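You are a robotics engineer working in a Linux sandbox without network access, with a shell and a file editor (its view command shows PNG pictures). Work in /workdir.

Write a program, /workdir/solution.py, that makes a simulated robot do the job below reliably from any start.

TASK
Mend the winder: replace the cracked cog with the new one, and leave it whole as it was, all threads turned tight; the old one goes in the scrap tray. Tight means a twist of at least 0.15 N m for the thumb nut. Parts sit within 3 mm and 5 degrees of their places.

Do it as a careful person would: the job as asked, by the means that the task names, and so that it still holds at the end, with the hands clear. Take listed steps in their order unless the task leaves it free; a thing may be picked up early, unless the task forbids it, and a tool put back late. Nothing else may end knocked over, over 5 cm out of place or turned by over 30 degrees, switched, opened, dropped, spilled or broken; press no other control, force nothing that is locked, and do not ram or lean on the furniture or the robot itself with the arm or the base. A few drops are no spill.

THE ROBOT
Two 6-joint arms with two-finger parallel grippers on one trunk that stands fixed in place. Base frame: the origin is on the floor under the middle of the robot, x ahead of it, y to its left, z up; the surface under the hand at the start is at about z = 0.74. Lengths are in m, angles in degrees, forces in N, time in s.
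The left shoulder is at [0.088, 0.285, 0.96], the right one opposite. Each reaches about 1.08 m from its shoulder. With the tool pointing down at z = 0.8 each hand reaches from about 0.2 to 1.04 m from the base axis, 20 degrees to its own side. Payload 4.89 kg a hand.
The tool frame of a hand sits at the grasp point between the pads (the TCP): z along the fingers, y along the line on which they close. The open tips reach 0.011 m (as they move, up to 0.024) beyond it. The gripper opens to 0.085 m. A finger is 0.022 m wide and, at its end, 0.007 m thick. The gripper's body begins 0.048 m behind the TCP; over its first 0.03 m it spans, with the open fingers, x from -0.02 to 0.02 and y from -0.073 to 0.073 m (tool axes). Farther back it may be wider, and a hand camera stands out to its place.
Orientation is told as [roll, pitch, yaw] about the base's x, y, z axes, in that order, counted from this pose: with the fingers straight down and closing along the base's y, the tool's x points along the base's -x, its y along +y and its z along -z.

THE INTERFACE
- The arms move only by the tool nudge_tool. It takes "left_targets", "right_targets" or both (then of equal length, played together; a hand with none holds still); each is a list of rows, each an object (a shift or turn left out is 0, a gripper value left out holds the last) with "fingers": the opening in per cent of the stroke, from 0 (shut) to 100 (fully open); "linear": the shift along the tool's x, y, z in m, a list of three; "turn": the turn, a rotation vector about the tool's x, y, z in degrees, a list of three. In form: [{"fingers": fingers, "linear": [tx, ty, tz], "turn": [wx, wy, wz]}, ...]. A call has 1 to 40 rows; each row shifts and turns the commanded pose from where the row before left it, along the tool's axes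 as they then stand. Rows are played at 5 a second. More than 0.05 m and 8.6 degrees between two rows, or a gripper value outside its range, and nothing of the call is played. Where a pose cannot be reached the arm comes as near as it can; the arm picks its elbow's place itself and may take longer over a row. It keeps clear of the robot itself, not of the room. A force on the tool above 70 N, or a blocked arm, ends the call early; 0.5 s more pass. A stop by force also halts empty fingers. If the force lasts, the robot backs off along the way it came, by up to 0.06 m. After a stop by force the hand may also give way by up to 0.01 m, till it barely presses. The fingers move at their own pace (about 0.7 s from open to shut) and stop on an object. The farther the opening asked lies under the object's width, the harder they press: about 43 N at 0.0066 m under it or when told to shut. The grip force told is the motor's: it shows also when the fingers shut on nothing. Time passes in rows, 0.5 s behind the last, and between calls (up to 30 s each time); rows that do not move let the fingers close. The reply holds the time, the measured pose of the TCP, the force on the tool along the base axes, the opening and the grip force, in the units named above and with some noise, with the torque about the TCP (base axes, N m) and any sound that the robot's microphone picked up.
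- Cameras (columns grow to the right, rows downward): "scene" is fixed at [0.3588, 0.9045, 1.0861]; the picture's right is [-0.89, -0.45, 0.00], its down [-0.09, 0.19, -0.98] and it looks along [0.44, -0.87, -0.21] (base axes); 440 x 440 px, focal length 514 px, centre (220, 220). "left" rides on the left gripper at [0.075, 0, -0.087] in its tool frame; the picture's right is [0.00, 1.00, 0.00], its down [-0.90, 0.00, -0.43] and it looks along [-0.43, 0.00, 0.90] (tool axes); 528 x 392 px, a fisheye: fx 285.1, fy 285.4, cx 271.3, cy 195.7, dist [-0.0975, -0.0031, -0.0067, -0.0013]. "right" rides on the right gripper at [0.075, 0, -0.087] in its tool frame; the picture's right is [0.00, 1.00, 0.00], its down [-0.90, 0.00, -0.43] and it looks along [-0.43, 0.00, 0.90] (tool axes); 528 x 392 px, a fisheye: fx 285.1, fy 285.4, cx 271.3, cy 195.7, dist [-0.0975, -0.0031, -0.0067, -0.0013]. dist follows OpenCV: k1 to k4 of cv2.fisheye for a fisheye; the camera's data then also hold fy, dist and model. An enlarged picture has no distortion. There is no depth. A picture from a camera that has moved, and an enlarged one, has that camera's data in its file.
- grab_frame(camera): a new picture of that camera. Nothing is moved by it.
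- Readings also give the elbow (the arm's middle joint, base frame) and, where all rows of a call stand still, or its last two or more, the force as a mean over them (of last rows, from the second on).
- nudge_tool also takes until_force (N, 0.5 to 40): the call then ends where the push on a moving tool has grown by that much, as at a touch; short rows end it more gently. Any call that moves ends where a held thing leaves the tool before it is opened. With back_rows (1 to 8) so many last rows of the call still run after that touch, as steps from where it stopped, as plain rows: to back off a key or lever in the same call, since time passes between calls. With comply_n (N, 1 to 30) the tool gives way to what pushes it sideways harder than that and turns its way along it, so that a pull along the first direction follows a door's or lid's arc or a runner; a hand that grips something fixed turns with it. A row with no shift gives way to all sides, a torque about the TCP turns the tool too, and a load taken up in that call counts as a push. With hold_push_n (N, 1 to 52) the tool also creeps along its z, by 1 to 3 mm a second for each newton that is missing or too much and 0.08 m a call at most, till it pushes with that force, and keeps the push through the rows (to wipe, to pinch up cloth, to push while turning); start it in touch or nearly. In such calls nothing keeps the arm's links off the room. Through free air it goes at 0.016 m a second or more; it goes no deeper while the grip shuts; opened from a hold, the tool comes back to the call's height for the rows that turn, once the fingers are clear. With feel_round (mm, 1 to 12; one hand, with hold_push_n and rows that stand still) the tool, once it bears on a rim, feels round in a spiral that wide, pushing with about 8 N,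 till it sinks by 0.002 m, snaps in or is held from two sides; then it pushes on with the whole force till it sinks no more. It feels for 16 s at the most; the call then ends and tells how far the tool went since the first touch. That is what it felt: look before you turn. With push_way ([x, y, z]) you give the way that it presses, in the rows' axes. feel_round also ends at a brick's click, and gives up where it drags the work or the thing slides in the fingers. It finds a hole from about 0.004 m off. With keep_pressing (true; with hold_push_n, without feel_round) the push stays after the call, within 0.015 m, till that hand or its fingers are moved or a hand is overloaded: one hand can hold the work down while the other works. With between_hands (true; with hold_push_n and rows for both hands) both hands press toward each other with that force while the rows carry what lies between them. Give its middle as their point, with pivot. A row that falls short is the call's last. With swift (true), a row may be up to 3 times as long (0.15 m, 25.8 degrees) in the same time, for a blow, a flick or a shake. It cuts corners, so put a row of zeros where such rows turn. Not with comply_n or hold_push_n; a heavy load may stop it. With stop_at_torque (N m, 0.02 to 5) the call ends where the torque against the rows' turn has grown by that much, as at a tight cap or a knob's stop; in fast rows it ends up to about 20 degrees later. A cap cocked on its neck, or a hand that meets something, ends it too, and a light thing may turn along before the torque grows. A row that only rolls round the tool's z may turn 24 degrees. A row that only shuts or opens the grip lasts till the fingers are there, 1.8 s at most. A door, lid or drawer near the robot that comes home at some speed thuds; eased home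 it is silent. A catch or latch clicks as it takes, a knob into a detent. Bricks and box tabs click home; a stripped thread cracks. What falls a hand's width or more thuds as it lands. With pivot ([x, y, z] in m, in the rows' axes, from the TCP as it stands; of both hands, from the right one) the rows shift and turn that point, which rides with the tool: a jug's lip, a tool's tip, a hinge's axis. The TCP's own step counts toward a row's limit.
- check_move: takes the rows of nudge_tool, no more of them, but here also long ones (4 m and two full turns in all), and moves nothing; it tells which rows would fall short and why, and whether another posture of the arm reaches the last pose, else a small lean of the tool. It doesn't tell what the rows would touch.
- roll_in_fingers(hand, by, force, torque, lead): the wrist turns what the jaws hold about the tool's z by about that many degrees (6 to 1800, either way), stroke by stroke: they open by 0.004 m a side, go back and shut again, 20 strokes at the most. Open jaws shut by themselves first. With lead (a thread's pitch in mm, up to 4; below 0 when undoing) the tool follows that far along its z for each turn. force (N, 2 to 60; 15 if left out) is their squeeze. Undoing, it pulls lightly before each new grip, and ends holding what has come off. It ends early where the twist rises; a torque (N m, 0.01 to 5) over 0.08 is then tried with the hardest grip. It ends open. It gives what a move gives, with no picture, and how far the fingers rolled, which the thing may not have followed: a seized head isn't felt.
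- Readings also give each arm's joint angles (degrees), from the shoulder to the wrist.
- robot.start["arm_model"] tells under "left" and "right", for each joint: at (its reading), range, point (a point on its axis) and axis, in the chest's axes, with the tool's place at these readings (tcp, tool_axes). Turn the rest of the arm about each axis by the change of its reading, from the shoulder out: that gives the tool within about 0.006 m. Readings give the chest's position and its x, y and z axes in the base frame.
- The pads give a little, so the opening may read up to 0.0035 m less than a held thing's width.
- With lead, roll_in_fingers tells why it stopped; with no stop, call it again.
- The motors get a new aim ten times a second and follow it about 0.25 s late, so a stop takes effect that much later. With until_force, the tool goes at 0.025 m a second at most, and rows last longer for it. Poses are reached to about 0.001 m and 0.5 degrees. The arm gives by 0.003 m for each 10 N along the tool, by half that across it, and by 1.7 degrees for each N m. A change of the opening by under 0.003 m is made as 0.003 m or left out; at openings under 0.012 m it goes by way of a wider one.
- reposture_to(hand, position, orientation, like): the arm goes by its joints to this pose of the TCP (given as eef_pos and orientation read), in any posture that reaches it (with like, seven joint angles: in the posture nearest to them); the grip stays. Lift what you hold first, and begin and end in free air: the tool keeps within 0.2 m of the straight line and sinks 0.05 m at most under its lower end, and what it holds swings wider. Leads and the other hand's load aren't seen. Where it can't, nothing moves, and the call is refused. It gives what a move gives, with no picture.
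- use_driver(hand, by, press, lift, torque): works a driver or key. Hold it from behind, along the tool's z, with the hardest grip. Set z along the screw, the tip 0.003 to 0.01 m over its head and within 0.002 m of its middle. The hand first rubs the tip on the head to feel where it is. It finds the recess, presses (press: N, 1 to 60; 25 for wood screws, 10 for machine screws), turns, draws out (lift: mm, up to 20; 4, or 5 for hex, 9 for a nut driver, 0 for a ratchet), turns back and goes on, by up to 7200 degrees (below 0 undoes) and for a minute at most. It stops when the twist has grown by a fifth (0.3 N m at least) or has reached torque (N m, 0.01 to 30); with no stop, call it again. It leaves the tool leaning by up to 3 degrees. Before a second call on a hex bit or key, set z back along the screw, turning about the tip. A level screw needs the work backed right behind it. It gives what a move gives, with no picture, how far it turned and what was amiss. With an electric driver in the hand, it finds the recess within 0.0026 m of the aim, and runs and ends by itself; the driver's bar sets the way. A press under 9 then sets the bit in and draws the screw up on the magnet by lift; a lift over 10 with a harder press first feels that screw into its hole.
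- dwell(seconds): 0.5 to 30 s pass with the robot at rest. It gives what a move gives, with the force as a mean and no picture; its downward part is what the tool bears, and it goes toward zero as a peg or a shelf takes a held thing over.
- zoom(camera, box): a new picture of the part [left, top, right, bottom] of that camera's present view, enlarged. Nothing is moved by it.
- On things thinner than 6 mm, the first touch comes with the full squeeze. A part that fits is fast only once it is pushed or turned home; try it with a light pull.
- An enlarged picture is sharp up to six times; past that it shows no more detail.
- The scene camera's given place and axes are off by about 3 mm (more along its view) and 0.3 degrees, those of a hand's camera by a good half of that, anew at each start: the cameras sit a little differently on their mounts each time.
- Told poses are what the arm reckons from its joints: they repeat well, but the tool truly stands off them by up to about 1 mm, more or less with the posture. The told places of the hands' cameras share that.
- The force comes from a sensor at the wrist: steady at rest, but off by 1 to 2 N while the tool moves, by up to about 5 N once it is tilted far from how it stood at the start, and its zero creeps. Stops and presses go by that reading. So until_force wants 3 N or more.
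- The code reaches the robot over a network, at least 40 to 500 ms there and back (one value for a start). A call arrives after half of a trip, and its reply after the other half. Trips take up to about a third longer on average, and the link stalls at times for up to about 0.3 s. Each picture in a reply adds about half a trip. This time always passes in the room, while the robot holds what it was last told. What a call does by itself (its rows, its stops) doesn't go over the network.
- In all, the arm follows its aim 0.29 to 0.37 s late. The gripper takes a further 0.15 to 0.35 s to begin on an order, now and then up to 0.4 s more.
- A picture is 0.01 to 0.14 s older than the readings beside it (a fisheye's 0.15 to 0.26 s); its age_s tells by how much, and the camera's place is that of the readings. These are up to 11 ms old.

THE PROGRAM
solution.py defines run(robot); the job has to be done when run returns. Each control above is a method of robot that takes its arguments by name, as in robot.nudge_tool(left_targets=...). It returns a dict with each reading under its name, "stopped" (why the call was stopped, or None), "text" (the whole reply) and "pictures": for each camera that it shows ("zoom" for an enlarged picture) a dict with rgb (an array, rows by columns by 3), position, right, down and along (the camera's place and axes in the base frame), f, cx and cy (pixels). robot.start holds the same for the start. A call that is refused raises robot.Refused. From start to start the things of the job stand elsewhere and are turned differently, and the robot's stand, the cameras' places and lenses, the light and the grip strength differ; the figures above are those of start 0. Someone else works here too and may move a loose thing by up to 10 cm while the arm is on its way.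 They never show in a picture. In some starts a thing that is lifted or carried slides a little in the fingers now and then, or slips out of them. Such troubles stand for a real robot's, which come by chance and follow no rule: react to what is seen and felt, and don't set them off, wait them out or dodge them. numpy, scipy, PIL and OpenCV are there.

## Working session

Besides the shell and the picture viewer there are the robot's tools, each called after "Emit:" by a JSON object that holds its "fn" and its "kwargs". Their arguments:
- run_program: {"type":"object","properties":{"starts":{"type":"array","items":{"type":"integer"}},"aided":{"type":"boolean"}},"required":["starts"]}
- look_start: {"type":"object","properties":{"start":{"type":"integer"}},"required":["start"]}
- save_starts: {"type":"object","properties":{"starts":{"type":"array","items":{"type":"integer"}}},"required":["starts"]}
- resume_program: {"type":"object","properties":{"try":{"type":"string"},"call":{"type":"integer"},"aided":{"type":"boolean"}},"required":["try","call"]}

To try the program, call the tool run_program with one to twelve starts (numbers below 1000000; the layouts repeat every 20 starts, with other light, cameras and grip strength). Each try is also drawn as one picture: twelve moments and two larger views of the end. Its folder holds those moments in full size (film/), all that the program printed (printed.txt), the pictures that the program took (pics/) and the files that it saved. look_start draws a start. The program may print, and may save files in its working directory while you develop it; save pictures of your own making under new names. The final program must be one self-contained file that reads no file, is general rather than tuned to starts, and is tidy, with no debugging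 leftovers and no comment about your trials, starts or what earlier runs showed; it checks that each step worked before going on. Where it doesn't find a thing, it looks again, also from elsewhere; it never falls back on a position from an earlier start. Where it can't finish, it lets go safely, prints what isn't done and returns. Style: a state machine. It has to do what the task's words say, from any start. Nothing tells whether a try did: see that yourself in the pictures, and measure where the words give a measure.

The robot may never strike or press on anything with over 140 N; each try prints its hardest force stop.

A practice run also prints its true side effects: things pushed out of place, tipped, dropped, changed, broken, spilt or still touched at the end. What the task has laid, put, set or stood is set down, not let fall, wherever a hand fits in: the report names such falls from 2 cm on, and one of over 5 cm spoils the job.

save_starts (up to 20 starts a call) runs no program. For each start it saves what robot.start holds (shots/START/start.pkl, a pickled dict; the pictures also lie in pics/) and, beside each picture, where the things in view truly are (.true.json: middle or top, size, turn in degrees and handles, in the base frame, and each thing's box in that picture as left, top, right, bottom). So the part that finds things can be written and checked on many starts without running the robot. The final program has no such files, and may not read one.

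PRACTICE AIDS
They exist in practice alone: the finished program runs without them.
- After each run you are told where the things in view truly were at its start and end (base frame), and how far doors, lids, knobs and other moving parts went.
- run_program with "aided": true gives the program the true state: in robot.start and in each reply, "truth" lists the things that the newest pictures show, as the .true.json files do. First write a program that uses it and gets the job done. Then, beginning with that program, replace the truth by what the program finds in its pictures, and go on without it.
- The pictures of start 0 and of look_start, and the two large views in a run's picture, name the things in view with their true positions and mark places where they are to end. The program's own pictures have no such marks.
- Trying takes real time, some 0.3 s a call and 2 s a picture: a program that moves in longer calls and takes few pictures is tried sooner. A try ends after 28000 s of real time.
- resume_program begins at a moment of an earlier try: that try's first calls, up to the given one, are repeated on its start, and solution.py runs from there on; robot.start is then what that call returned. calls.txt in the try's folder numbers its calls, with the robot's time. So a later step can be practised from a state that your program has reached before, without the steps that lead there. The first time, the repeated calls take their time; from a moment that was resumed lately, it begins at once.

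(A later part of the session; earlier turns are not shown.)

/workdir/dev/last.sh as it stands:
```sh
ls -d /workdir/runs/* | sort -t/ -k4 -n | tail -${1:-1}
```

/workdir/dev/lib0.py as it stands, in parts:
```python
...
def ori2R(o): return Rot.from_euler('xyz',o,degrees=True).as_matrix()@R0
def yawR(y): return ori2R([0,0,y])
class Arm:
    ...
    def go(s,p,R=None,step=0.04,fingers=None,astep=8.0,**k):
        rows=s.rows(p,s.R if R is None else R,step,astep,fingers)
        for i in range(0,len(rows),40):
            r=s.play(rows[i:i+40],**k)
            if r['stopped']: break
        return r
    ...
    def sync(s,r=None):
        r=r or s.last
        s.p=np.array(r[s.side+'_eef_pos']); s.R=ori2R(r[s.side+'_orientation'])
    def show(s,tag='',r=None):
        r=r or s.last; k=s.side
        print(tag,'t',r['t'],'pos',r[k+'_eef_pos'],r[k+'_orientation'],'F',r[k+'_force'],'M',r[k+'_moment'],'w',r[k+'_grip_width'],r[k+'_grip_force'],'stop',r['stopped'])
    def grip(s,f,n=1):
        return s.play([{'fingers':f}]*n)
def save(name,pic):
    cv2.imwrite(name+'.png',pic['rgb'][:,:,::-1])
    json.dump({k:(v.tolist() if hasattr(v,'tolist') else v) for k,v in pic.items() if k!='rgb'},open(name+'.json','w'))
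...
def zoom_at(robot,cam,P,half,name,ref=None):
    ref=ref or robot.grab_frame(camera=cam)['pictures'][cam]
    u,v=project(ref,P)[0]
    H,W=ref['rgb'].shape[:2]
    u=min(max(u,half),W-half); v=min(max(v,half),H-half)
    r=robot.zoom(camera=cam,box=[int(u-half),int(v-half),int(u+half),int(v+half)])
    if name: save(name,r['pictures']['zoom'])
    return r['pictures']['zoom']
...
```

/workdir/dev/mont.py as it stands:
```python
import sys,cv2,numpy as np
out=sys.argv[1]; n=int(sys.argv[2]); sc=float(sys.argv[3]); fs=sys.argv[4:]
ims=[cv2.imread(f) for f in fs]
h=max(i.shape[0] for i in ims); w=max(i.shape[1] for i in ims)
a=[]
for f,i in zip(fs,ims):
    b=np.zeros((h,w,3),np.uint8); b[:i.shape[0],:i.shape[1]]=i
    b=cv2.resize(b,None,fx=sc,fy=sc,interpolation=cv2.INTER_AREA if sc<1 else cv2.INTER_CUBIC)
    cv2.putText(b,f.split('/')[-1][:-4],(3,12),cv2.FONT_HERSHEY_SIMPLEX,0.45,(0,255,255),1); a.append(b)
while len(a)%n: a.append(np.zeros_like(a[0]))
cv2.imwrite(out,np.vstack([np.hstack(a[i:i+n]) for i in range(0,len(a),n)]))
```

```bash
cd /workdir; cd $(sh dev/last.sh); pwd; cat printed.txt; tail -1 calls.txt; python3 ../../dev/mont.py ../../out/m.png 3 1 b?.png
```

```text
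/workdir/runs/004_start0
at crank t 8.3 pos [0.6995, 0.29, 0.8222] [-0.1, 0.2, -90.1] F [0.3, -0.5, 0.0] M [0.09, 0.08, 0.01] w 0.0513 0.0 stop None
grip t 10.2 pos [0.6997, 0.2901, 0.8221] [0.0, 0.2, -90.1] F [1.3, 0.4, 0.2] M [-0.03, 0.07, 0.0] w 0.0259 42.2 stop None
pull t 11.7 pos [0.7001, 0.29, 0.8241] [-0.1, 0.2, -90.1] F [1.1, -0.2, -3.3] M [0.07, 0.06, 0.0] w 0.0259 43.3 stop None
pull t 12.8 pos [0.7003, 0.2901, 0.8284] [0.0, 0.1, -90.1] F [0.6, 0.1, -1.0] M [0.0, 0.07, -0.01] w 0.0259 42.9 stop None
pull t 13.9 pos [0.6999, 0.2901, 0.8309] [-0.1, 0.1, -90.1] F [-0.1, 0.0, -0.9] M [0.02, -0.01, -0.01] w 0.0259 42.6 stop None
pull t 14.9 pos [0.7, 0.2902, 0.834] [-0.1, 0.1, -90.1] F [0.1, 0.0, -1.0] M [0.01, 0.02, -0.03] w 0.0259 42.6 stop None
pull t 16.0 pos [0.6999, 0.2903, 0.8366] [0.0, 0.1, -90.1] F [0.2, 0.5, -0.7] M [-0.06, 0.04, -0.04] w 0.0259 42.4 stop None
pull t 17.1 pos [0.6998, 0.29, 0.8398] [0.0, 0.1, -90.1] F [0.9, 0.4, -0.2] M [-0.05, 0.15, -0.02] w 0.0259 42.8 stop None
pull t 18.2 pos [0.6998, 0.2904, 0.8429] [-0.1, 0.1, -90.1] F [0.3, -0.3, -1.1] M [0.05, 0.09, -0.02] w 0.0259 42.6 stop None
pull t 19.3 pos [0.6998, 0.29, 0.8459] [-0.1, 0.1, -90.1] F [0.3, 0.1, -1.2] M [0.02, 0.05, -0.03] w 0.0259 42.6 stop None
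   T {'name': 'large gear', 'centre': [0.7, 0.29, 0.785], 'size': [0.119, 0.119, 0.042], 'yaw': -90.0, 'tilt': 0, 'foot_top_z': [0.764, 0.806]}
   T {'name': 'crank', 'centre': [0.7, 0.307, 0.843], 'size': [0.061, 0.026, 0.048], 'yaw': -90.0, 'tilt': 0, 'foot_top_z': [0.819, 0.867]}
   T {'name': 'winder base', 'centre': [0.703, 0.243, 0.811], 'size': [0.284, 0.138, 0.142], 'yaw': -90.0, 'tilt': 0, 'foot_top_z': [0.74, 0.882]}
down t 26.9 pos [0.5503, 0.3599, 0.7669] [-0.1, 0.2, -90.1] F [0.2, 0.3, 0.1] M [-0.03, 0.01, 0.0] w 0.0259 42.6 stop stopped in row 10 (left hand): the force on the tool changed by as much as was asked; the commanded pose now lies on the row's line, as far along as the tool got
about the tool's z of: [70.0, -270.0]
chest position: [-0.0, 0.0002, 0.96]
chest axes: [[1.0, 0.0, 0.0], [0.0, 1.0, 0.0], [0.0, 0.0, 1.0]]
stopped in row 10 (left hand): the force on the tool changed by as much as was asked; the commanded pose now lies on the row's line, as far along as the tool got
   T {'name': 'crank', 'centre': [0.55, 0.377, 0.764], 'size': [0.061, 0.026, 0.048], 'yaw': -90.0, 'tilt': 0, 'foot_top_z': [0.74, 0.788]}
grip core t 39.1 pos [0.6997, 0.213, 0.8748] [-0.2, 0.1, -0.1] F [0.3, -0.3, 0.6] M [0.05, 0.04, 0.01] w 0.0335 42.7 stop None
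pull t 40.6 pos [0.6996, 0.2129, 0.8778] [-0.2, 0.1, -0.1] F [0.6, 0.2, -0.1] M [0.0, 0.08, 0.01] w 0.0335 43.2 stop None
pull t 41.7 pos [0.6997, 0.2133, 0.8808] [-0.2, 0.1, -0.1] F [-0.3, 0.4, -0.8] M [-0.03, -0.03, -0.02] w 0.0335 42.8 stop None
pull t 42.8 pos [0.6998, 0.213, 0.8837] [-0.2, 0.1, -0.1] F [-0.6, 0.5, -0.9] M [-0.03, -0.05, -0.04] w 0.0335 43.0 stop None
pull t 43.9 pos [0.6998, 0.2129, 0.8865] [-0.2, 0.1, -0.1] F [-0.3, 0.4, -1.1] M [-0.03, -0.03, -0.01] w 0.0335 42.5 stop None
pull t 45.0 pos [0.6996, 0.2129, 0.8897] [-0.2, 0.1, -0.1] F [0.1, 0.0, -0.3] M [0.03, 0.02, -0.01] w 0.0335 42.7 stop None
pull t 46.1 pos [0.6996, 0.213, 0.8926] [-0.2, 0.1, -0.1] F [0.1, 0.4, -0.2] M [-0.04, 0.02, -0.03] w 0.0335 43.0 stop None
pull t 47.1 pos [0.6997, 0.213, 0.8961] [-0.2, 0.1, -0.1] F [0.3, 0.0, -0.5] M [0.04, 0.05, -0.05] w 0.0335 42.8 stop None
pull t 48.2 pos [0.6999, 0.2131, 0.8992] [-0.2, 0.1, -0.1] F [0.5, 0.8, -0.4] M [-0.07, 0.08, -0.04] w 0.0335 42.2 stop None
   T {'name': 'yarn core', 'centre': [0.7, 0.213, 0.866], 'size': [0.052, 0.052, 0.095], 'yaw': -90.0, 'tilt': 2, 'foot_top_z': [0.818, 0.914]}
   T {'name': 'cracked cog', 'centre': [0.7, 0.212, 0.785], 'size': [0.035, 0.035, 0.042], 'yaw': -90.0, 'tilt': 0, 'foot_top_z': [0.764, 0.806]}
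   T {'name': 'winder base', 'centre': [0.703, 0.243, 0.811], 'size': [0.284, 0.138, 0.142], 'yaw': -90.0, 'tilt': 0, 'foot_top_z': [0.74, 0.882]}
down t 54.8 pos [0.5495, 0.2005, 0.8211] [-0.2, 0.1, -0.1] F [0.2, -0.2, 0.9] M [0.04, 0.01, 0.0] w 0.0335 43.0 stop stopped in row 7 (left hand): the force on the tool changed by as much as was asked; the commanded pose now lies on the row's line, as far along as the tool got
   T {'name': 'yarn core', 'centre': [0.55, 0.201, 0.787], 'size': [0.052, 0.052, 0.095], 'yaw': -90.0, 'tilt': 0, 'foot_top_z': [0.74, 0.835]}
   T {'name': 'large gear', 'centre': [0.7, 0.29, 0.785], 'size': [0.119, 0.119, 0.042], 'yaw': -90.0, 'tilt': 0, 'foot_top_z': [0.764, 0.806]}
   T {'name': 'cog', 'centre': [0.569, 0.102, 0.761], 'size': [0.035, 0.035, 0.042], 'yaw': -102.0, 'tilt': 0, 'foot_top_z': [0.74, 0.782]}
   T {'name': 'gear cover', 'centre': [0.7, 0.26, 0.78], 'size': [0.243, 0.048, 0.009], 'yaw': -90.0, 'tilt': 0, 'foot_top_z': [0.776, 0.785]}
   T {'name': 'yarn core', 'centre': [0.55, 0.201, 0.787], 'size': [0.052, 0.052, 0.095], 'yaw': -90.0, 'tilt': 0, 'foot_top_z': [0.74, 0.835]}
   T {'name': 'thumb nut', 'centre': [0.7, 0.367, 0.79], 'size': [0.025, 0.025, 0.01], 'yaw': -90.0, 'tilt': 0, 'foot_top_z': [0.785, 0.794]}
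   T {'name': 'thumb nut', 'centre': [0.7, 0.154, 0.79], 'size': [0.025, 0.025, 0.01], 'yaw': -90.0, 'tilt': 0, 'foot_top_z': [0.785, 0.794]}
   T {'name': 'crank', 'centre': [0.55, 0.377, 0.764], 'size': [0.061, 0.026, 0.048], 'yaw': -90.0, 'tilt': 0, 'foot_top_z': [0.74, 0.788]}
   T {'name': 'cracked cog', 'centre': [0.7, 0.212, 0.785], 'size': [0.035, 0.035, 0.042], 'yaw': -90.0, 'tilt': 0, 'foot_top_z': [0.764, 0.806]}
   T {'name': 'scrap', 'top': [0.738, -0.049, 0.744], 'size': [0.104, 0.104], 'yaw': -56.0}
   T {'name': 'winder base', 'centre': [0.703, 0.243, 0.811], 'size': [0.284, 0.138, 0.142], 'yaw': -90.0, 'tilt': 0, 'foot_top_z': [0.74, 0.882]}
   T {'name': 'leaflet', 'centre': [0.939, 0.281, 0.873], 'size': [0.42, 0.193, 0.265], 'yaw': -92.0, 'tilt': 0, 'foot_top_z': [0.74, 1.005]}
   T {'name': 'scrap tray', 'centre': [0.738, -0.049, 0.752], 'size': [0.11, 0.11, 0.025], 'yaw': -56.0, 'tilt': 0, 'foot_top_z': [0.74, 0.765]}
46 60.7 s grab_frame
```

View /workdir/out/m.png

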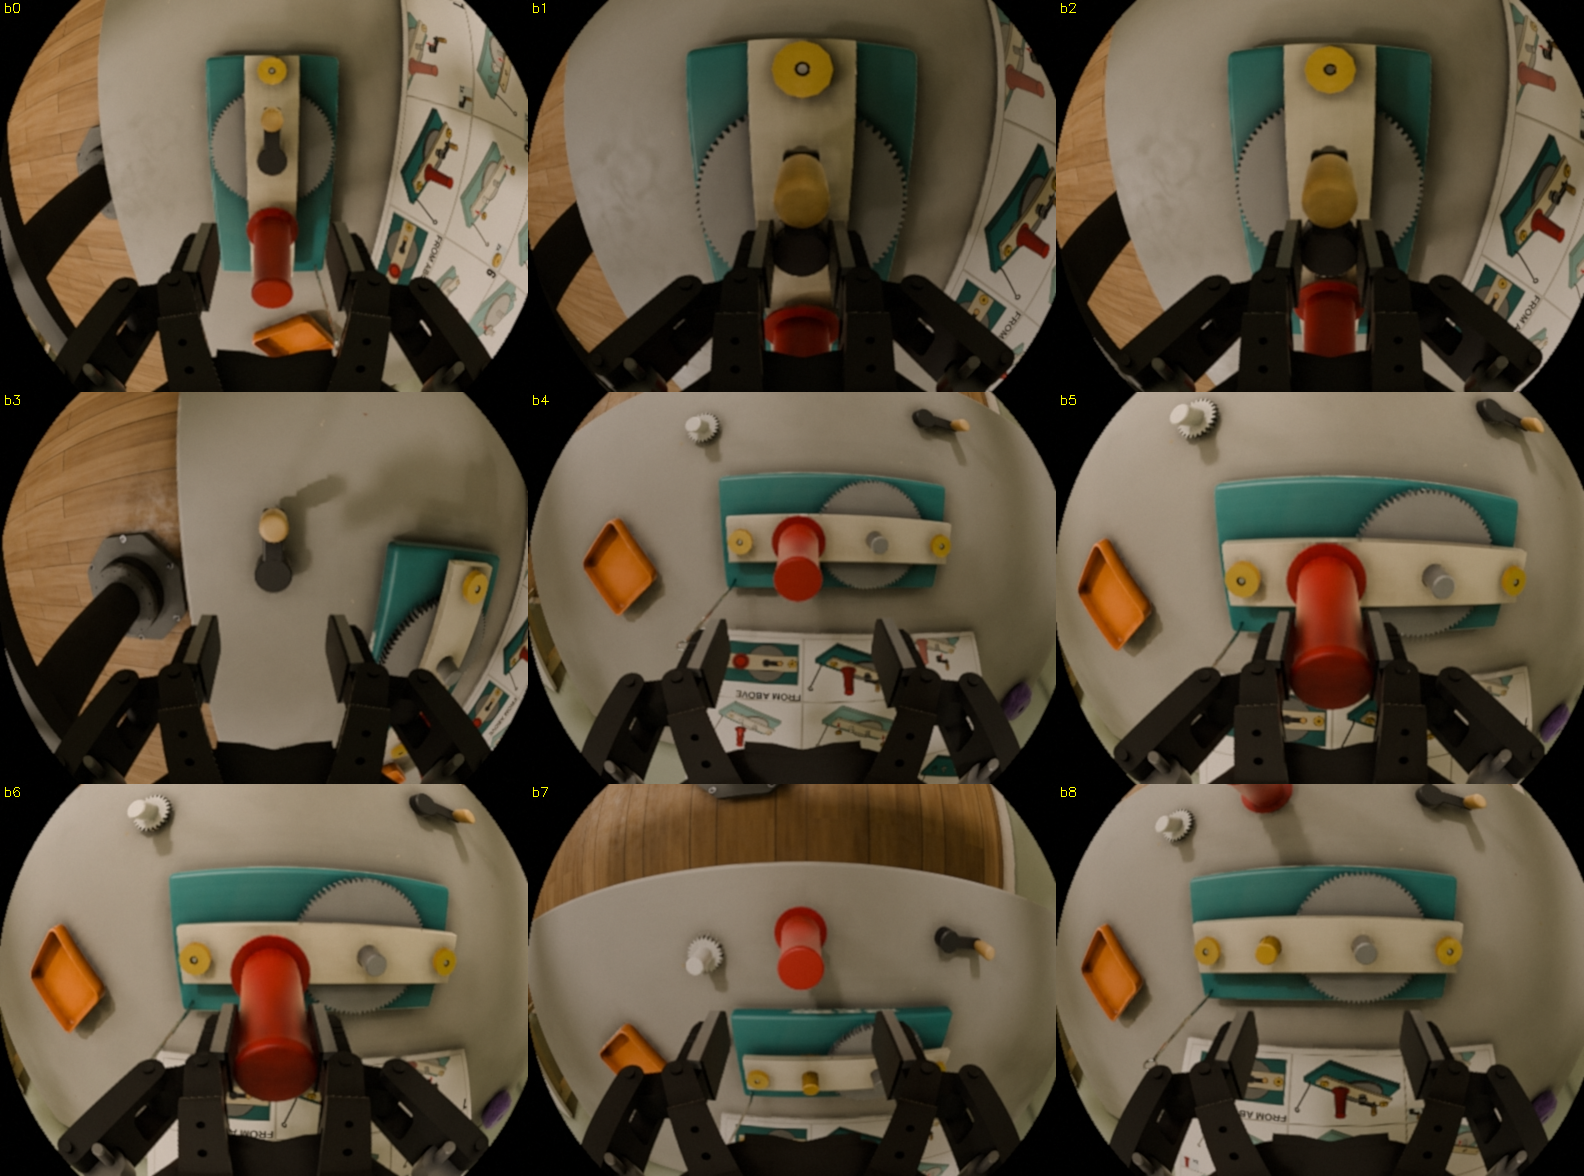

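```bash
cd /workdir; cat >> dev/lib0.py <<'E'
import builtins
_log=open('log.txt','w')
def print(*a,**k): builtins.print(*a,file=_log,flush=True)
def tprint(r,names=None):
    for t in r.get('truth',[]):
        if names is None or t['name'] in names: print('   T',t['name'],t.get('centre'),'yaw',t.get('yaw'),'tilt',t.get('tilt'),t.get('foot_top_z'),{k:v for k,v in t.items() if k not in('box','name','centre','yaw','tilt','foot_top_z','size')} or '')
def extra(r):
    return ' | '.join(l for l in r['text'].split('\n') if not l.startswith(('t:','left_','right_','chest','left joints','right joints')))
E
cat > dev/e4.py <<'E'
def run(robot):
    L=Arm(robot,'left')
    def pic(n):
        r=robot.grab_frame(camera='left'); save(n,r['pictures']['left']); return r
    for k,(y,py) in enumerate([(0.3665,0.44),(0.1535,0.30)]):
        L.go([0.7,y,0.86],yawR(0),fingers=45)
        L.go([0.7,y,0.8105],step=0.02); L.show('at nut'); pic(f'c{k}0')
        r=robot.roll_in_fingers(hand='left',by=-360,force=30,lead=-1.0); L.last=r; L.show('roll'); print(extra(r))
        r=pic(f'c{k}1'); tprint(r,['thumb nut'])
        for i in range(3):
            r=robot.roll_in_fingers(hand='left',by=-720,force=15,lead=-1.0); L.last=r; L.show('roll'); print(extra(r))
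            r=pic(f'c{k}2'); tprint(r,['thumb nut'])
            if r['left_grip_force']>3: break
        L.sync(r)
        L.go(L.p+[0,0,0.02]); L.show('up'); r=pic(f'c{k}3'); tprint(r,['thumb nut'])
        L.go([0.7,y,0.84],yawR(0)); 
        zoom_at(robot,'left',[0.7,y,0.79],40,f'c{k}4')
        L.go([0.59,py,0.84]); L.go([0.59,py,0.775])
        r=L.go([0.59,py,0.755],step=0.002,until_force=4); L.show('down')
        L.grip(50); L.go(L.p+[0,0,0.08]); r=pic(f'c{k}5'); tprint(r,['thumb nut'])
E
cat dev/lib0.py dev/e4.py > solution.py
```

```text
(no output)
```

Emit:
{"fn": "resume_program", "kwargs": {"try": "004_start0", "call": 46, "aided": true}}

```text
start 0: the program crashed; ended at 172 s after 7 calls; force stops 0; side effects: none; picture: runs/005_start0/film.png
truly, at the start (base frame, m): large gear middle [0.7, 0.29, 0.785], turned -90.0 degrees; cog middle [0.569, 0.102, 0.761], turned -102.0 degrees; gear cover middle [0.7, 0.26, 0.78], turned -90.0 degrees; yarn core middle [0.7, 0.212, 0.841], turned -90.0 degrees; thumb nut middle [0.7, 0.367, 0.79], turned -90.0 degrees; thumb nut middle [0.7, 0.154, 0.79], turned -90.0 degrees; crank middle [0.7, 0.307, 0.819], turned -90.0 degrees; cracked cog middle [0.7, 0.212, 0.785], turned -90.0 degrees; scrap top [0.738, -0.049, 0.744], turned -56.0 degrees; winder base middle [0.703, 0.243, 0.811], turned -90.0 degrees; scrap tray middle [0.738, -0.049, 0.752], turned -56.0 degrees
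truly, at the end (base frame, m): large gear middle [0.7, 0.29, 0.785], turned -90.0 degrees; cog middle [0.569, 0.102, 0.761], turned -102.0 degrees; gear cover middle [0.7, 0.26, 0.78], turned -90.0 degrees; yarn core middle [0.55, 0.201, 0.787], turned -90.0 degrees; thumb nut middle [0.7, 0.367, 0.793], turned -91.0 degrees; thumb nut middle [0.7, 0.154, 0.79], turned -90.0 degrees; crank middle [0.55, 0.377, 0.764], turned -90.0 degrees; cracked cog middle [0.7, 0.212, 0.785], turned -90.0 degrees; scrap top [0.738, -0.049, 0.744], turned -56.0 degrees; winder base middle [0.703, 0.243, 0.811], turned -90.0 degrees; leaflet middle [0.939, 0.281, 0.873], turned -92.0 degrees; scrap tray middle [0.738, -0.049, 0.752], turned -56.0 degrees
Traceback (most recent call last):
  File "solution.py", line 83, in run
    if r['left_grip_force']>3: break
       ~^^^^^^^^^^^^^^^^^^^
KeyError: 'left_grip_force'
```

```bash
cd /workdir; cd $(sh dev/last.sh); pwd; cat log.txt; tail -1 calls.txt; python3 ../../dev/mont.py ../../out/m.png 4 0.8 c??.png
```

```text
/workdir/runs/005_start0
at nut t 64.0 pos [0.6996, 0.3668, 0.8105] [-0.2, 0.1, -0.1] F [0.4, 0.0, 0.1] M [0.04, 0.05, 0.02] w 0.0381 0.1 stop None
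roll t 102.8 pos [0.7003, 0.3666, 0.8123] [-0.5, -0.3, 0.0] F [0.3, -0.2, 0.2] M [0.05, 0.04, 0.0] w 0.0375 0.0 stop None
fingers rolled: -360.0 | strokes: 4
   T thumb nut [0.7, 0.367, 0.791] yaw -90.0 tilt 0 [0.786, 0.795] 
   T thumb nut [0.7, 0.154, 0.79] yaw -90.0 tilt 0 [0.785, 0.794] 
roll t 171.2 pos [0.6999, 0.3666, 0.8162] [-1.0, -0.2, -0.7] F [0.0, -0.2, 0.2] M [0.06, 0.02, 0.0] w 0.0375 0.0 stop None
fingers rolled: -720.0 | strokes: 6
   T thumb nut [0.7, 0.367, 0.793] yaw -91.0 tilt 0 [0.788, 0.797] 
   T thumb nut [0.7, 0.154, 0.79] yaw -90.0 tilt 0 [0.785, 0.794] 
53 171.5 s grab_frame
```

View /workdir/out/m.png

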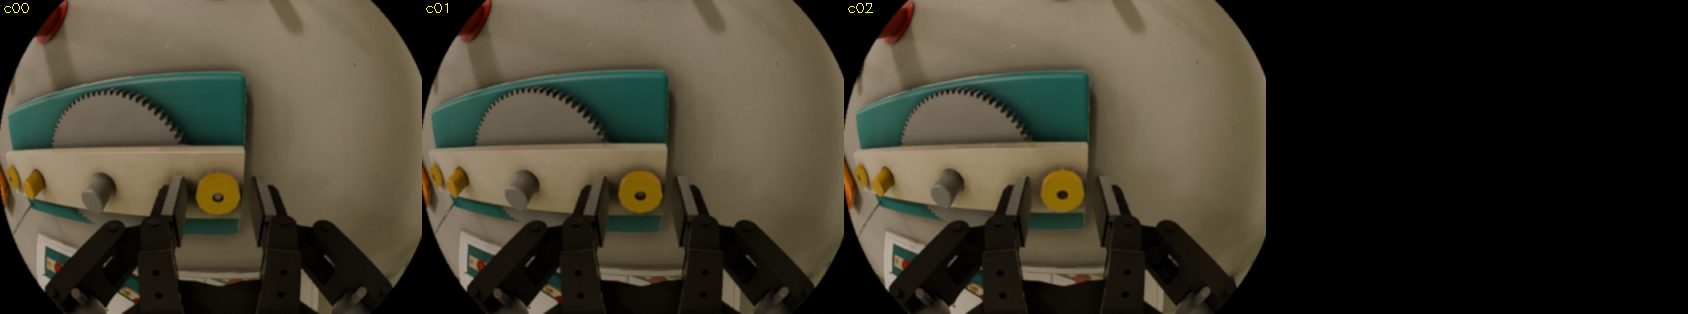

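```bash
cd /workdir; cat > dev/e4.py <<'E'
def run(robot):
    L=Arm(robot,'left')
    def pic(n):
        r=robot.grab_frame(camera='left'); save(n,r['pictures']['left']); return r
    for k,(y,py) in enumerate([(0.3665,0.44),(0.1535,0.30)]):
        if k:
            L.go([0.7,y,0.86],yawR(0),fingers=45)
            L.go([0.7,y,0.8105],step=0.02); L.show('at nut'); pic(f'c{k}0')
        for i in range(5):
            r=robot.roll_in_fingers(hand='left',by=-1800 if k else -360,force=15,lead=-1.0); L.last=r; L.show('roll'); print(extra(r))
            q=pic(f'c{k}2'); tprint(q,['thumb nut'])
            if r['left_grip_force']>3: break
        L.sync(r)
        L.go(L.p+[0,0,0.02]); L.show('up'); r=pic(f'c{k}3'); tprint(r,['thumb nut'])
        L.go([0.7,y,0.84],yawR(0)); 
        zoom_at(robot,'left',[0.7,y,0.79],40,f'c{k}4')
        L.go([0.59,py,0.84]); L.go([0.59,py,0.775])
        r=L.go([0.59,py,0.755],step=0.002,until_force=4); L.show('down')
        L.grip(50); L.go(L.p+[0,0,0.08]); r=pic(f'c{k}5'); tprint(r,['thumb nut'])
E
cat dev/lib0.py dev/e4.py > solution.py
```

```text
(no output)
```

Emit:
{"fn": "resume_program", "kwargs": {"try": "005_start0", "call": 52, "aided": true}}

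```text
start 0: the program ran to its end; ended at 525 s after 39 calls; force stops 0; side effects: none; picture: runs/006_start0/film.png
truly, at the start (base frame, m): large gear middle [0.7, 0.29, 0.785], turned -90.0 degrees; cog middle [0.569, 0.102, 0.761], turned -102.0 degrees; gear cover middle [0.7, 0.26, 0.78], turned -90.0 degrees; yarn core middle [0.7, 0.212, 0.841], turned -90.0 degrees; thumb nut middle [0.7, 0.367, 0.79], turned -90.0 degrees; thumb nut middle [0.7, 0.154, 0.79], turned -90.0 degrees; crank middle [0.7, 0.307, 0.819], turned -90.0 degrees; cracked cog middle [0.7, 0.212, 0.785], turned -90.0 degrees; scrap top [0.738, -0.049, 0.744], turned -56.0 degrees; winder base middle [0.703, 0.243, 0.811], turned -90.0 degrees; scrap tray middle [0.738, -0.049, 0.752], turned -56.0 degrees
truly, at the end (base frame, m): large gear middle [0.699, 0.29, 0.785], turned -90.0 degrees; cog middle [0.569, 0.102, 0.761], turned -102.0 degrees; gear cover middle [0.7, 0.26, 0.78], turned -90.0 degrees; yarn core middle [0.55, 0.201, 0.787], turned -90.0 degrees; thumb nut middle [0.59, 0.441, 0.745], turned -90.0 degrees; thumb nut middle [0.588, 0.299, 0.745], turned -90.0 degrees; crank middle [0.55, 0.377, 0.764], turned -90.0 degrees; cracked cog middle [0.7, 0.212, 0.785], turned -90.0 degrees; scrap top [0.738, -0.049, 0.744], turned -56.0 degrees; winder base middle [0.703, 0.243, 0.811], turned -90.0 degrees; leaflet middle [0.939, 0.281, 0.873], turned -92.0 degrees; scrap tray middle [0.738, -0.049, 0.752], turned -56.0 degrees
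```

```bash
cd /workdir; cd $(sh dev/last.sh); pwd; cat log.txt; tail -1 calls.txt; python3 ../../dev/mont.py ../../out/m.png 5 0.7 c??.png
```

```text
/workdir/runs/006_start0
roll t 209.2 pos [0.6997, 0.3669, 0.8177] [-1.6, -0.2, -0.6] F [0.1, 0.2, -0.4] M [0.02, 0.02, -0.02] w 0.0375 0.0 stop None
fingers rolled: -360.0 | strokes: 4
   T thumb nut [0.7, 0.367, 0.794] yaw -90.0 tilt 0 [0.789, 0.798] 
   T thumb nut [0.7, 0.154, 0.79] yaw -90.0 tilt 0 [0.785, 0.794] 
roll t 248.9 pos [0.7006, 0.3669, 0.8195] [-1.4, -0.2, -0.7] F [-0.5, 0.2, 0.4] M [-0.01, -0.06, -0.01] w 0.0375 0.0 stop None
fingers rolled: -360.0 | strokes: 4
   T thumb nut [0.7, 0.367, 0.795] yaw -90.0 tilt 0 [0.79, 0.799] 
   T thumb nut [0.7, 0.154, 0.79] yaw -90.0 tilt 0 [0.785, 0.794] 
roll t 287.0 pos [0.6997, 0.3672, 0.8207] [-2.2, -0.2, -0.9] F [-0.3, 0.2, 0.3] M [0.03, -0.02, 0.01] w 0.0375 0.1 stop None
fingers rolled: -360.0 | strokes: 4
   T thumb nut [0.7, 0.367, 0.796] yaw -91.0 tilt 0 [0.791, 0.8] 
   T thumb nut [0.7, 0.154, 0.79] yaw -90.0 tilt 0 [0.785, 0.794] 
roll t 296.7 pos [0.7004, 0.3674, 0.8263] [2.0, 0.7, 159.1] F [-0.4, -1.0, -0.2] M [0.16, -0.03, -0.03] w 0.0248 42.5 stop it has come off its thread and is still held
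fingers rolled: -160.0 | strokes: 2 | stopped: it has come off its thread and is still held
   T thumb nut [0.7, 0.367, 0.801] yaw 69.0 tilt 4 [0.795, 0.807] 
   T thumb nut [0.7, 0.154, 0.79] yaw -90.0 tilt 0 [0.785, 0.794] 
up t 298.2 pos [0.7005, 0.3676, 0.8461] [2.0, 0.7, 159.1] F [0.3, -0.4, -1.0] M [0.08, 0.04, -0.01] w 0.0248 43.2 stop None
   T thumb nut [0.7, 0.367, 0.821] yaw 69.0 tilt 4 [0.815, 0.827] 
   T thumb nut [0.7, 0.154, 0.79] yaw -90.0 tilt 0 [0.785, 0.794] 
down t 309.1 pos [0.5898, 0.4407, 0.7698] [0.0, 0.0, -0.1] F [0.1, -0.3, 1.5] M [0.06, -0.01, 0.0] w 0.0248 42.5 stop stopped in row 5 (left hand): the force on the tool changed by as much as was asked; the commanded pose now lies on the row's line, as far along as the tool got
   T thumb nut [0.59, 0.441, 0.745] yaw -90.0 tilt 0 [0.74, 0.749] 
   T thumb nut [0.7, 0.154, 0.79] yaw -90.0 tilt 0 [0.785, 0.794] 
at nut t 316.4 pos [0.7017, 0.1538, 0.8104] [0.0, 0.0, -0.1] F [0.3, 0.2, -0.3] M [-0.01, 0.05, 0.01] w 0.0389 0.0 stop None
roll t 384.3 pos [0.6998, 0.1536, 0.8136] [0.0, 0.7, 140.3] F [0.5, -0.3, 0.3] M [0.08, 0.07, 0.0] w 0.0375 0.0 stop None
fingers rolled: -860.0 | strokes: 6
   T thumb nut [0.59, 0.441, 0.745] yaw -90.0 tilt 0 [0.74, 0.749] 
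   T thumb nut [0.7, 0.154, 0.792] yaw 50.0 tilt 0 [0.787, 0.797] 
roll t 447.8 pos [0.6999, 0.1531, 0.8164] [-0.9, 0.6, 140.1] F [-0.2, -0.5, -0.3] M [0.1, -0.01, -0.02] w 0.0375 0.1 stop None
fingers rolled: -720.0 | strokes: 5
   T thumb nut [0.59, 0.441, 0.745] yaw -90.0 tilt 0 [0.74, 0.749] 
   T thumb nut [0.7, 0.154, 0.794] yaw 50.0 tilt 0 [0.789, 0.799] 
roll t 508.9 pos [0.6996, 0.1533, 0.8237] [-0.1, 0.9, 140.3] F [-0.6, 0.4, -0.7] M [-0.01, -0.06, -0.03] w 0.0248 43.2 stop it has come off its thread and is still held
fingers rolled: -720.0 | strokes: 5 | stopped: it has come off its thread and is still held
   T thumb nut [0.59, 0.441, 0.745] yaw -90.0 tilt 0 [0.74, 0.749] 
   T thumb nut [0.7, 0.153, 0.801] yaw 50.0 tilt 2 [0.795, 0.806] 
up t 510.4 pos [0.6992, 0.1534, 0.8437] [0.0, 0.9, 140.3] F [0.3, 0.1, -0.7] M [0.02, 0.07, -0.03] w 0.0248 42.6 stop None
   T thumb nut [0.59, 0.441, 0.745] yaw -90.0 tilt 0 [0.74, 0.749] 
   T thumb nut [0.7, 0.153, 0.821] yaw 50.0 tilt 2 [0.815, 0.826] 
down t 521.2 pos [0.5889, 0.2992, 0.7678] [-0.1, 0.2, 0.3] F [0.0, 0.0, 1.1] M [0.03, 0.0, 0.01] w 0.0248 42.8 stop stopped in row 6 (left hand): the force on the tool changed by as much as was asked; the commanded pose now lies on the row's line, as far along as the tool got
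   T thumb nut [0.59, 0.441, 0.745] yaw -90.0 tilt 0 [0.74, 0.749] 
   T thumb nut [0.588, 0.299, 0.745] yaw -90.0 tilt 0 [0.74, 0.749] 
91 524.4 s grab_frame
```

View /workdir/out/m.png

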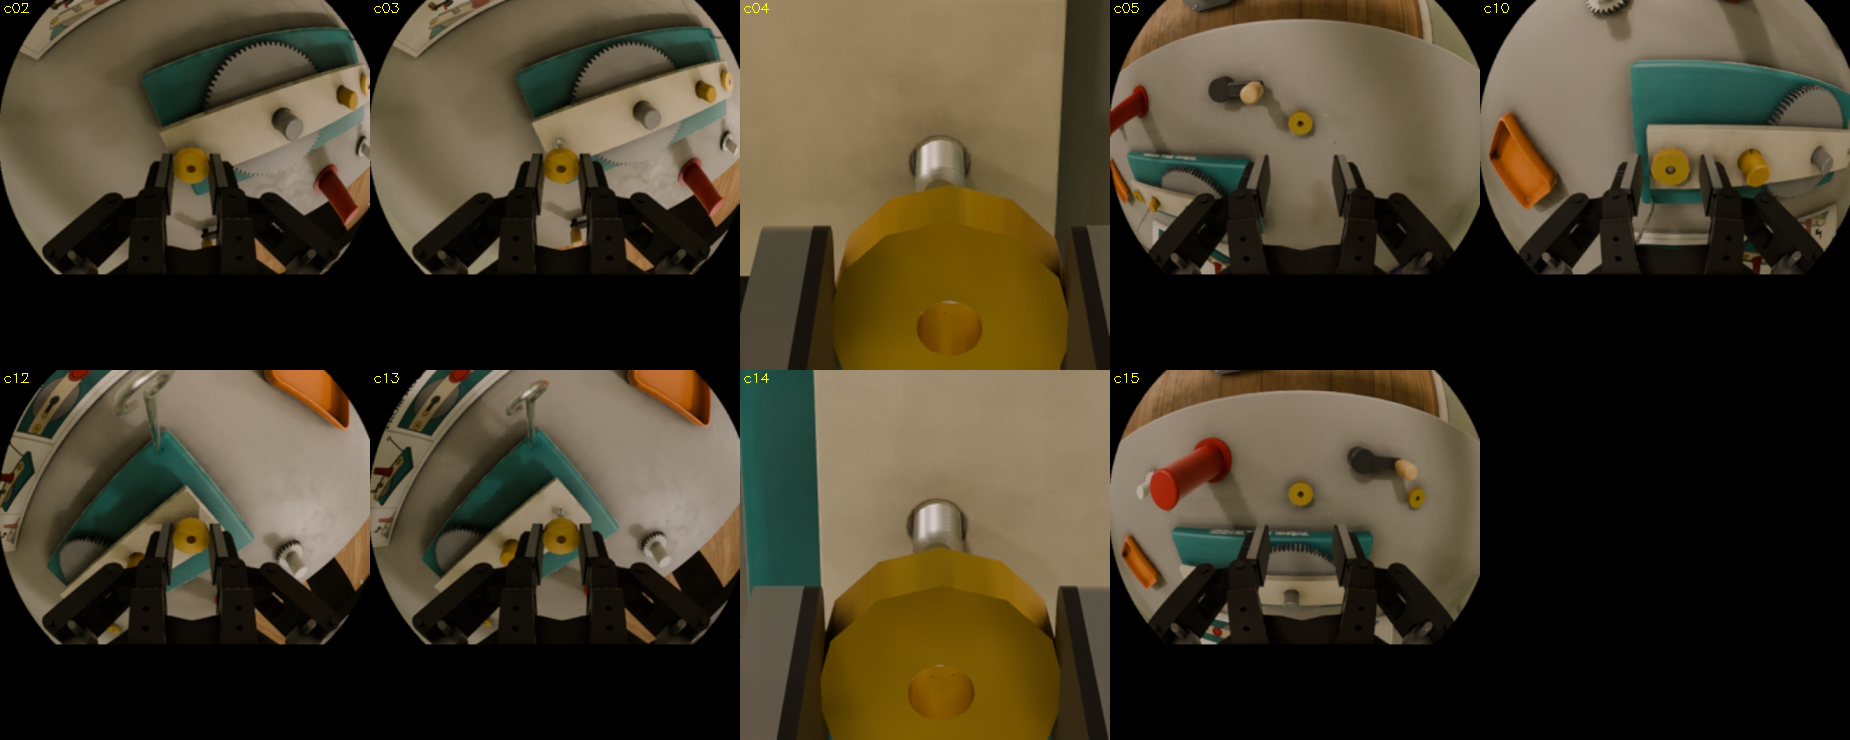

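```bash
cd /workdir; cat >> dev/lib0.py <<'E'
def settle(A,p,R=None,n=2):
    p=np.array(p,float); R=A.R if R is None else R
    for i in range(n):
        k=A.side
        e=p-np.array(A.last[k+'_eef_pos']); eR=R@ori2R(A.last[k+'_orientation']).T
        if np.linalg.norm(e)<0.00025 and Rot.from_matrix(eR).magnitude()<0.003: break
        A.go(A.p+e,eR@A.R)
    A.p=p; A.R=R
E
cat > dev/e5.py <<'E'
def run(robot):
    L=Arm(robot,'left')
    def pic(n):
        r=robot.grab_frame(camera='left'); save(n,r['pictures']['left']); return r
    L.go([0.6,0.3,0.9],yawR(0))
    L.go([0.7,0.26,0.88],yawR(0),fingers=80); settle(L,[0.7,0.26,0.88]); ref=pic('d0')['pictures']['left']
    zoom_at(robot,'left',[0.7,0.212,0.79],33,'d1',ref)
    zoom_at(robot,'left',[0.7,0.29,0.79],33,'d2',ref)
    L.go([0.7,0.255,0.85],yawR(-90))
    L.go([0.7,0.255,0.7995],step=0.02); settle(L,[0.7,0.255,0.7995]); L.show('at cover')
    L.grip(0); L.show('grip'); pic('d3')
    for i in range(8):
        L.go(L.p+[0,0,0.005]); L.show('pull')
    r=pic('d4'); tprint(r,['gear cover','large gear','cracked cog'])
    L.go([0.7,0.255,0.86]); L.go([0.7,0.56,0.86]); L.go([0.7,0.56,0.775])
    L.go([0.7,0.56,0.755],step=0.002,until_force=4); L.show('down')
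    L.grip(80); L.go(L.p+[0,0,0.1]); r=pic('d5'); tprint(r,['gear cover'])
    L.go([0.77,0.56,0.86],yawR(0)); ref=pic('d6')['pictures']['left']
    zoom_at(robot,'left',[0.7,0.555,0.749],70,'d7',ref)
    L.go([0.7,0.212,0.87],yawR(0),fingers=45); settle(L,[0.7,0.212,0.87]); ref=pic('d8')['pictures']['left']
    zoom_at(robot,'left',[0.7,0.222,0.78],50,'d9',ref)
    L.go([0.7,0.212,0.808],step=0.02); settle(L,[0.7,0.212,0.808]); L.grip(0); L.show('grip cog'); pic('da')
    for i in range(8):
        L.go(L.p+[0,0,0.005]); L.show('pull')
    r=pic('db'); tprint(r,['large gear','cracked cog'])
    L.go([0.738,-0.049,0.85]); L.go([0.738,-0.049,0.795])
    L.go([0.738,-0.049,0.775],step=0.002,until_force=4); L.show('down')
    L.grip(45); L.go(L.p+[0,0,0.08]); r=pic('dc'); tprint(r,['cracked cog'])
    L.go([0.7,0.212,0.87]); ref=pic('dd')['pictures']['left']
    zoom_at(robot,'left',[0.7,0.222,0.78],50,'de',ref)
E
cat dev/lib0.py dev/e5.py > solution.py
```

```text
(no output)
```

Emit:
{"fn": "resume_program", "kwargs": {"try": "006_start0", "call": 90, "aided": true}}

```text
start 0: the program ran to its end; ended at 599 s after 60 calls; force stops 0; side effects: none; picture: runs/007_start0/film.png
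truly, at the start (base frame, m): large gear middle [0.7, 0.29, 0.785], turned -90.0 degrees; cog middle [0.569, 0.102, 0.761], turned -102.0 degrees; gear cover middle [0.7, 0.26, 0.78], turned -90.0 degrees; yarn core middle [0.7, 0.212, 0.841], turned -90.0 degrees; thumb nut middle [0.7, 0.367, 0.79], turned -90.0 degrees; thumb nut middle [0.7, 0.154, 0.79], turned -90.0 degrees; crank middle [0.7, 0.307, 0.819], turned -90.0 degrees; cracked cog middle [0.7, 0.212, 0.785], turned -90.0 degrees; scrap top [0.738, -0.049, 0.744], turned -56.0 degrees; winder base middle [0.703, 0.243, 0.811], turned -90.0 degrees; scrap tray middle [0.738, -0.049, 0.752], turned -56.0 degrees
truly, at the end (base frame, m): large gear middle [0.7, 0.29, 0.785], turned -90.0 degrees; cog middle [0.569, 0.102, 0.761], turned -102.0 degrees; gear cover middle [0.739, 0.0, 0.769], turned -88.0 degrees; yarn core middle [0.55, 0.201, 0.787], turned -90.0 degrees; thumb nut middle [0.59, 0.441, 0.745], turned -84.0 degrees; thumb nut middle [0.589, 0.301, 0.745], turned -123.0 degrees; crank middle [0.55, 0.377, 0.764], turned -90.0 degrees; cracked cog middle [0.74, -0.048, 0.765], turned -90.0 degrees; scrap top [0.738, -0.05, 0.744], turned -56.0 degrees; winder base middle [0.703, 0.243, 0.811], turned -90.0 degrees; leaflet middle [0.939, 0.281, 0.873], turned -92.0 degrees; scrap tray middle [0.738, -0.05, 0.752], turned -56.0 degrees
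```

```bash
cd /workdir; cd $(sh dev/last.sh); pwd; cat log.txt; tail -1 calls.txt; python3 ../../dev/mont.py ../../out/m.png 4 0.9 d?.png
```

```text
/workdir/runs/007_start0
at cover t 539.5 pos [0.6998, 0.255, 0.7987] [0.0, -0.1, -90.1] F [-0.5, 0.2, -0.1] M [0.01, -0.05, 0.0] w 0.068 0.1 stop None
grip t 541.6 pos [0.6997, 0.255, 0.7987] [0.1, -0.1, -89.9] F [-0.8, 0.0, -0.4] M [-0.11, -0.05, -0.02] w 0.0481 42.6 stop None
pull t 543.1 pos [0.6997, 0.255, 0.8037] [0.0, -0.1, -89.9] F [-0.6, 0.1, -1.5] M [0.02, -0.03, -0.01] w 0.0481 42.3 stop None
pull t 544.2 pos [0.6998, 0.255, 0.8093] [0.0, -0.1, -89.9] F [0.1, -0.4, -1.7] M [0.1, 0.04, -0.01] w 0.0481 42.6 stop None
pull t 545.3 pos [0.7, 0.255, 0.8141] [0.0, -0.1, -89.9] F [-0.4, 0.1, -1.6] M [0.01, -0.05, -0.02] w 0.0481 42.5 stop None
pull t 546.6 pos [0.7002, 0.2548, 0.8192] [0.1, -0.1, -89.9] F [-0.2, -0.1, -1.6] M [0.02, 0.0, -0.04] w 0.0481 42.2 stop None
pull t 547.6 pos [0.6999, 0.255, 0.8241] [0.0, -0.1, -89.9] F [-0.3, 0.3, -1.9] M [-0.02, -0.01, -0.02] w 0.0481 42.4 stop None
pull t 548.7 pos [0.6998, 0.2548, 0.8292] [0.0, -0.1, -89.9] F [-0.9, 0.7, -1.3] M [-0.07, -0.11, -0.01] w 0.0481 42.5 stop None
pull t 549.8 pos [0.6999, 0.255, 0.8343] [0.1, -0.1, -89.9] F [0.1, -0.1, -1.3] M [0.03, 0.03, -0.03] w 0.0481 42.4 stop None
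pull t 550.9 pos [0.7001, 0.2549, 0.8397] [0.0, -0.1, -89.9] F [-0.1, -0.4, -0.4] M [0.09, -0.01, -0.01] w 0.0451 1.9 stop None
   T large gear [0.7, 0.29, 0.785] yaw -90.0 tilt 0 [0.764, 0.806] 
   T gear cover [0.7, 0.26, 0.78] yaw -90.0 tilt 0 [0.776, 0.785] 
   T cracked cog [0.7, 0.212, 0.785] yaw -90.0 tilt 0 [0.764, 0.806] 
down t 558.4 pos [0.7, 0.5593, 0.7644] [0.0, 0.0, -89.9] F [-0.8, 0.1, 0.7] M [0.0, -0.11, 0.0] w 0.0 35.3 stop stopped in row 7 (left hand): the force on the tool changed by as much as was asked; the commanded pose now lies on the row's line, as far along as the tool got
   T gear cover [0.7, 0.26, 0.78] yaw -90.0 tilt 0 [0.776, 0.785] 
grip cog t 577.8 pos [0.6999, 0.2117, 0.8097] [-0.1, -0.1, 0.4] F [-1.2, -1.6, 4.3] M [-0.02, -0.09, -0.02] w 0.0181 42.7 stop None
pull t 579.3 pos [0.7001, 0.2118, 0.8121] [0.0, -0.1, 0.4] F [-0.7, 0.1, -1.3] M [-0.04, -0.06, -0.02] w 0.0181 42.5 stop None
pull t 580.4 pos [0.6999, 0.2117, 0.817] [0.0, -0.1, 0.4] F [-0.7, -0.3, -1.0] M [0.07, -0.08, -0.03] w 0.0181 43.1 stop None
pull t 581.5 pos [0.6997, 0.2115, 0.8222] [-0.1, -0.1, 0.4] F [-0.3, 0.7, -1.9] M [-0.1, -0.01, -0.02] w 0.0181 43.2 stop None
pull t 582.5 pos [0.6999, 0.2117, 0.8279] [-0.1, -0.1, 0.4] F [0.2, 0.1, -2.3] M [-0.01, 0.06, 0.0] w 0.0181 42.4 stop None
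pull t 583.6 pos [0.6997, 0.2119, 0.8325] [-0.1, -0.1, 0.4] F [-0.3, 0.4, -2.0] M [-0.05, -0.04, -0.02] w 0.0181 42.8 stop None
pull t 584.7 pos [0.6998, 0.2118, 0.8371] [-0.1, -0.1, 0.4] F [-0.5, 0.3, -2.7] M [-0.05, -0.04, -0.02] w 0.0181 42.9 stop None
pull t 585.8 pos [0.7, 0.2119, 0.8425] [-0.1, -0.1, 0.4] F [-0.4, -1.1, -2.3] M [0.14, -0.04, -0.03] w 0.0181 42.9 stop None
pull t 586.9 pos [0.6999, 0.2117, 0.8478] [-0.1, -0.1, 0.4] F [-0.6, 0.1, -2.4] M [-0.03, -0.07, -0.03] w 0.0181 42.9 stop None
   T large gear [0.7, 0.29, 0.785] yaw -90.0 tilt 0 [0.764, 0.806] 
   T cracked cog [0.7, 0.212, 0.823] yaw -90.0 tilt 0 [0.802, 0.844] 
down t 592.2 pos [0.7396, -0.0488, 0.7987] [0.0, -0.1, 0.4] F [-0.6, 0.7, 0.9] M [-0.06, -0.04, 0.02] w 0.0181 43.3 stop stopped in row 3 (left hand): the force on the tool changed by as much as was asked; the commanded pose now lies on the row's line, as far along as the tool got
   T cracked cog [0.74, -0.048, 0.765] yaw -90.0 tilt 0 [0.744, 0.786] 
150 598.6 s zoom
```

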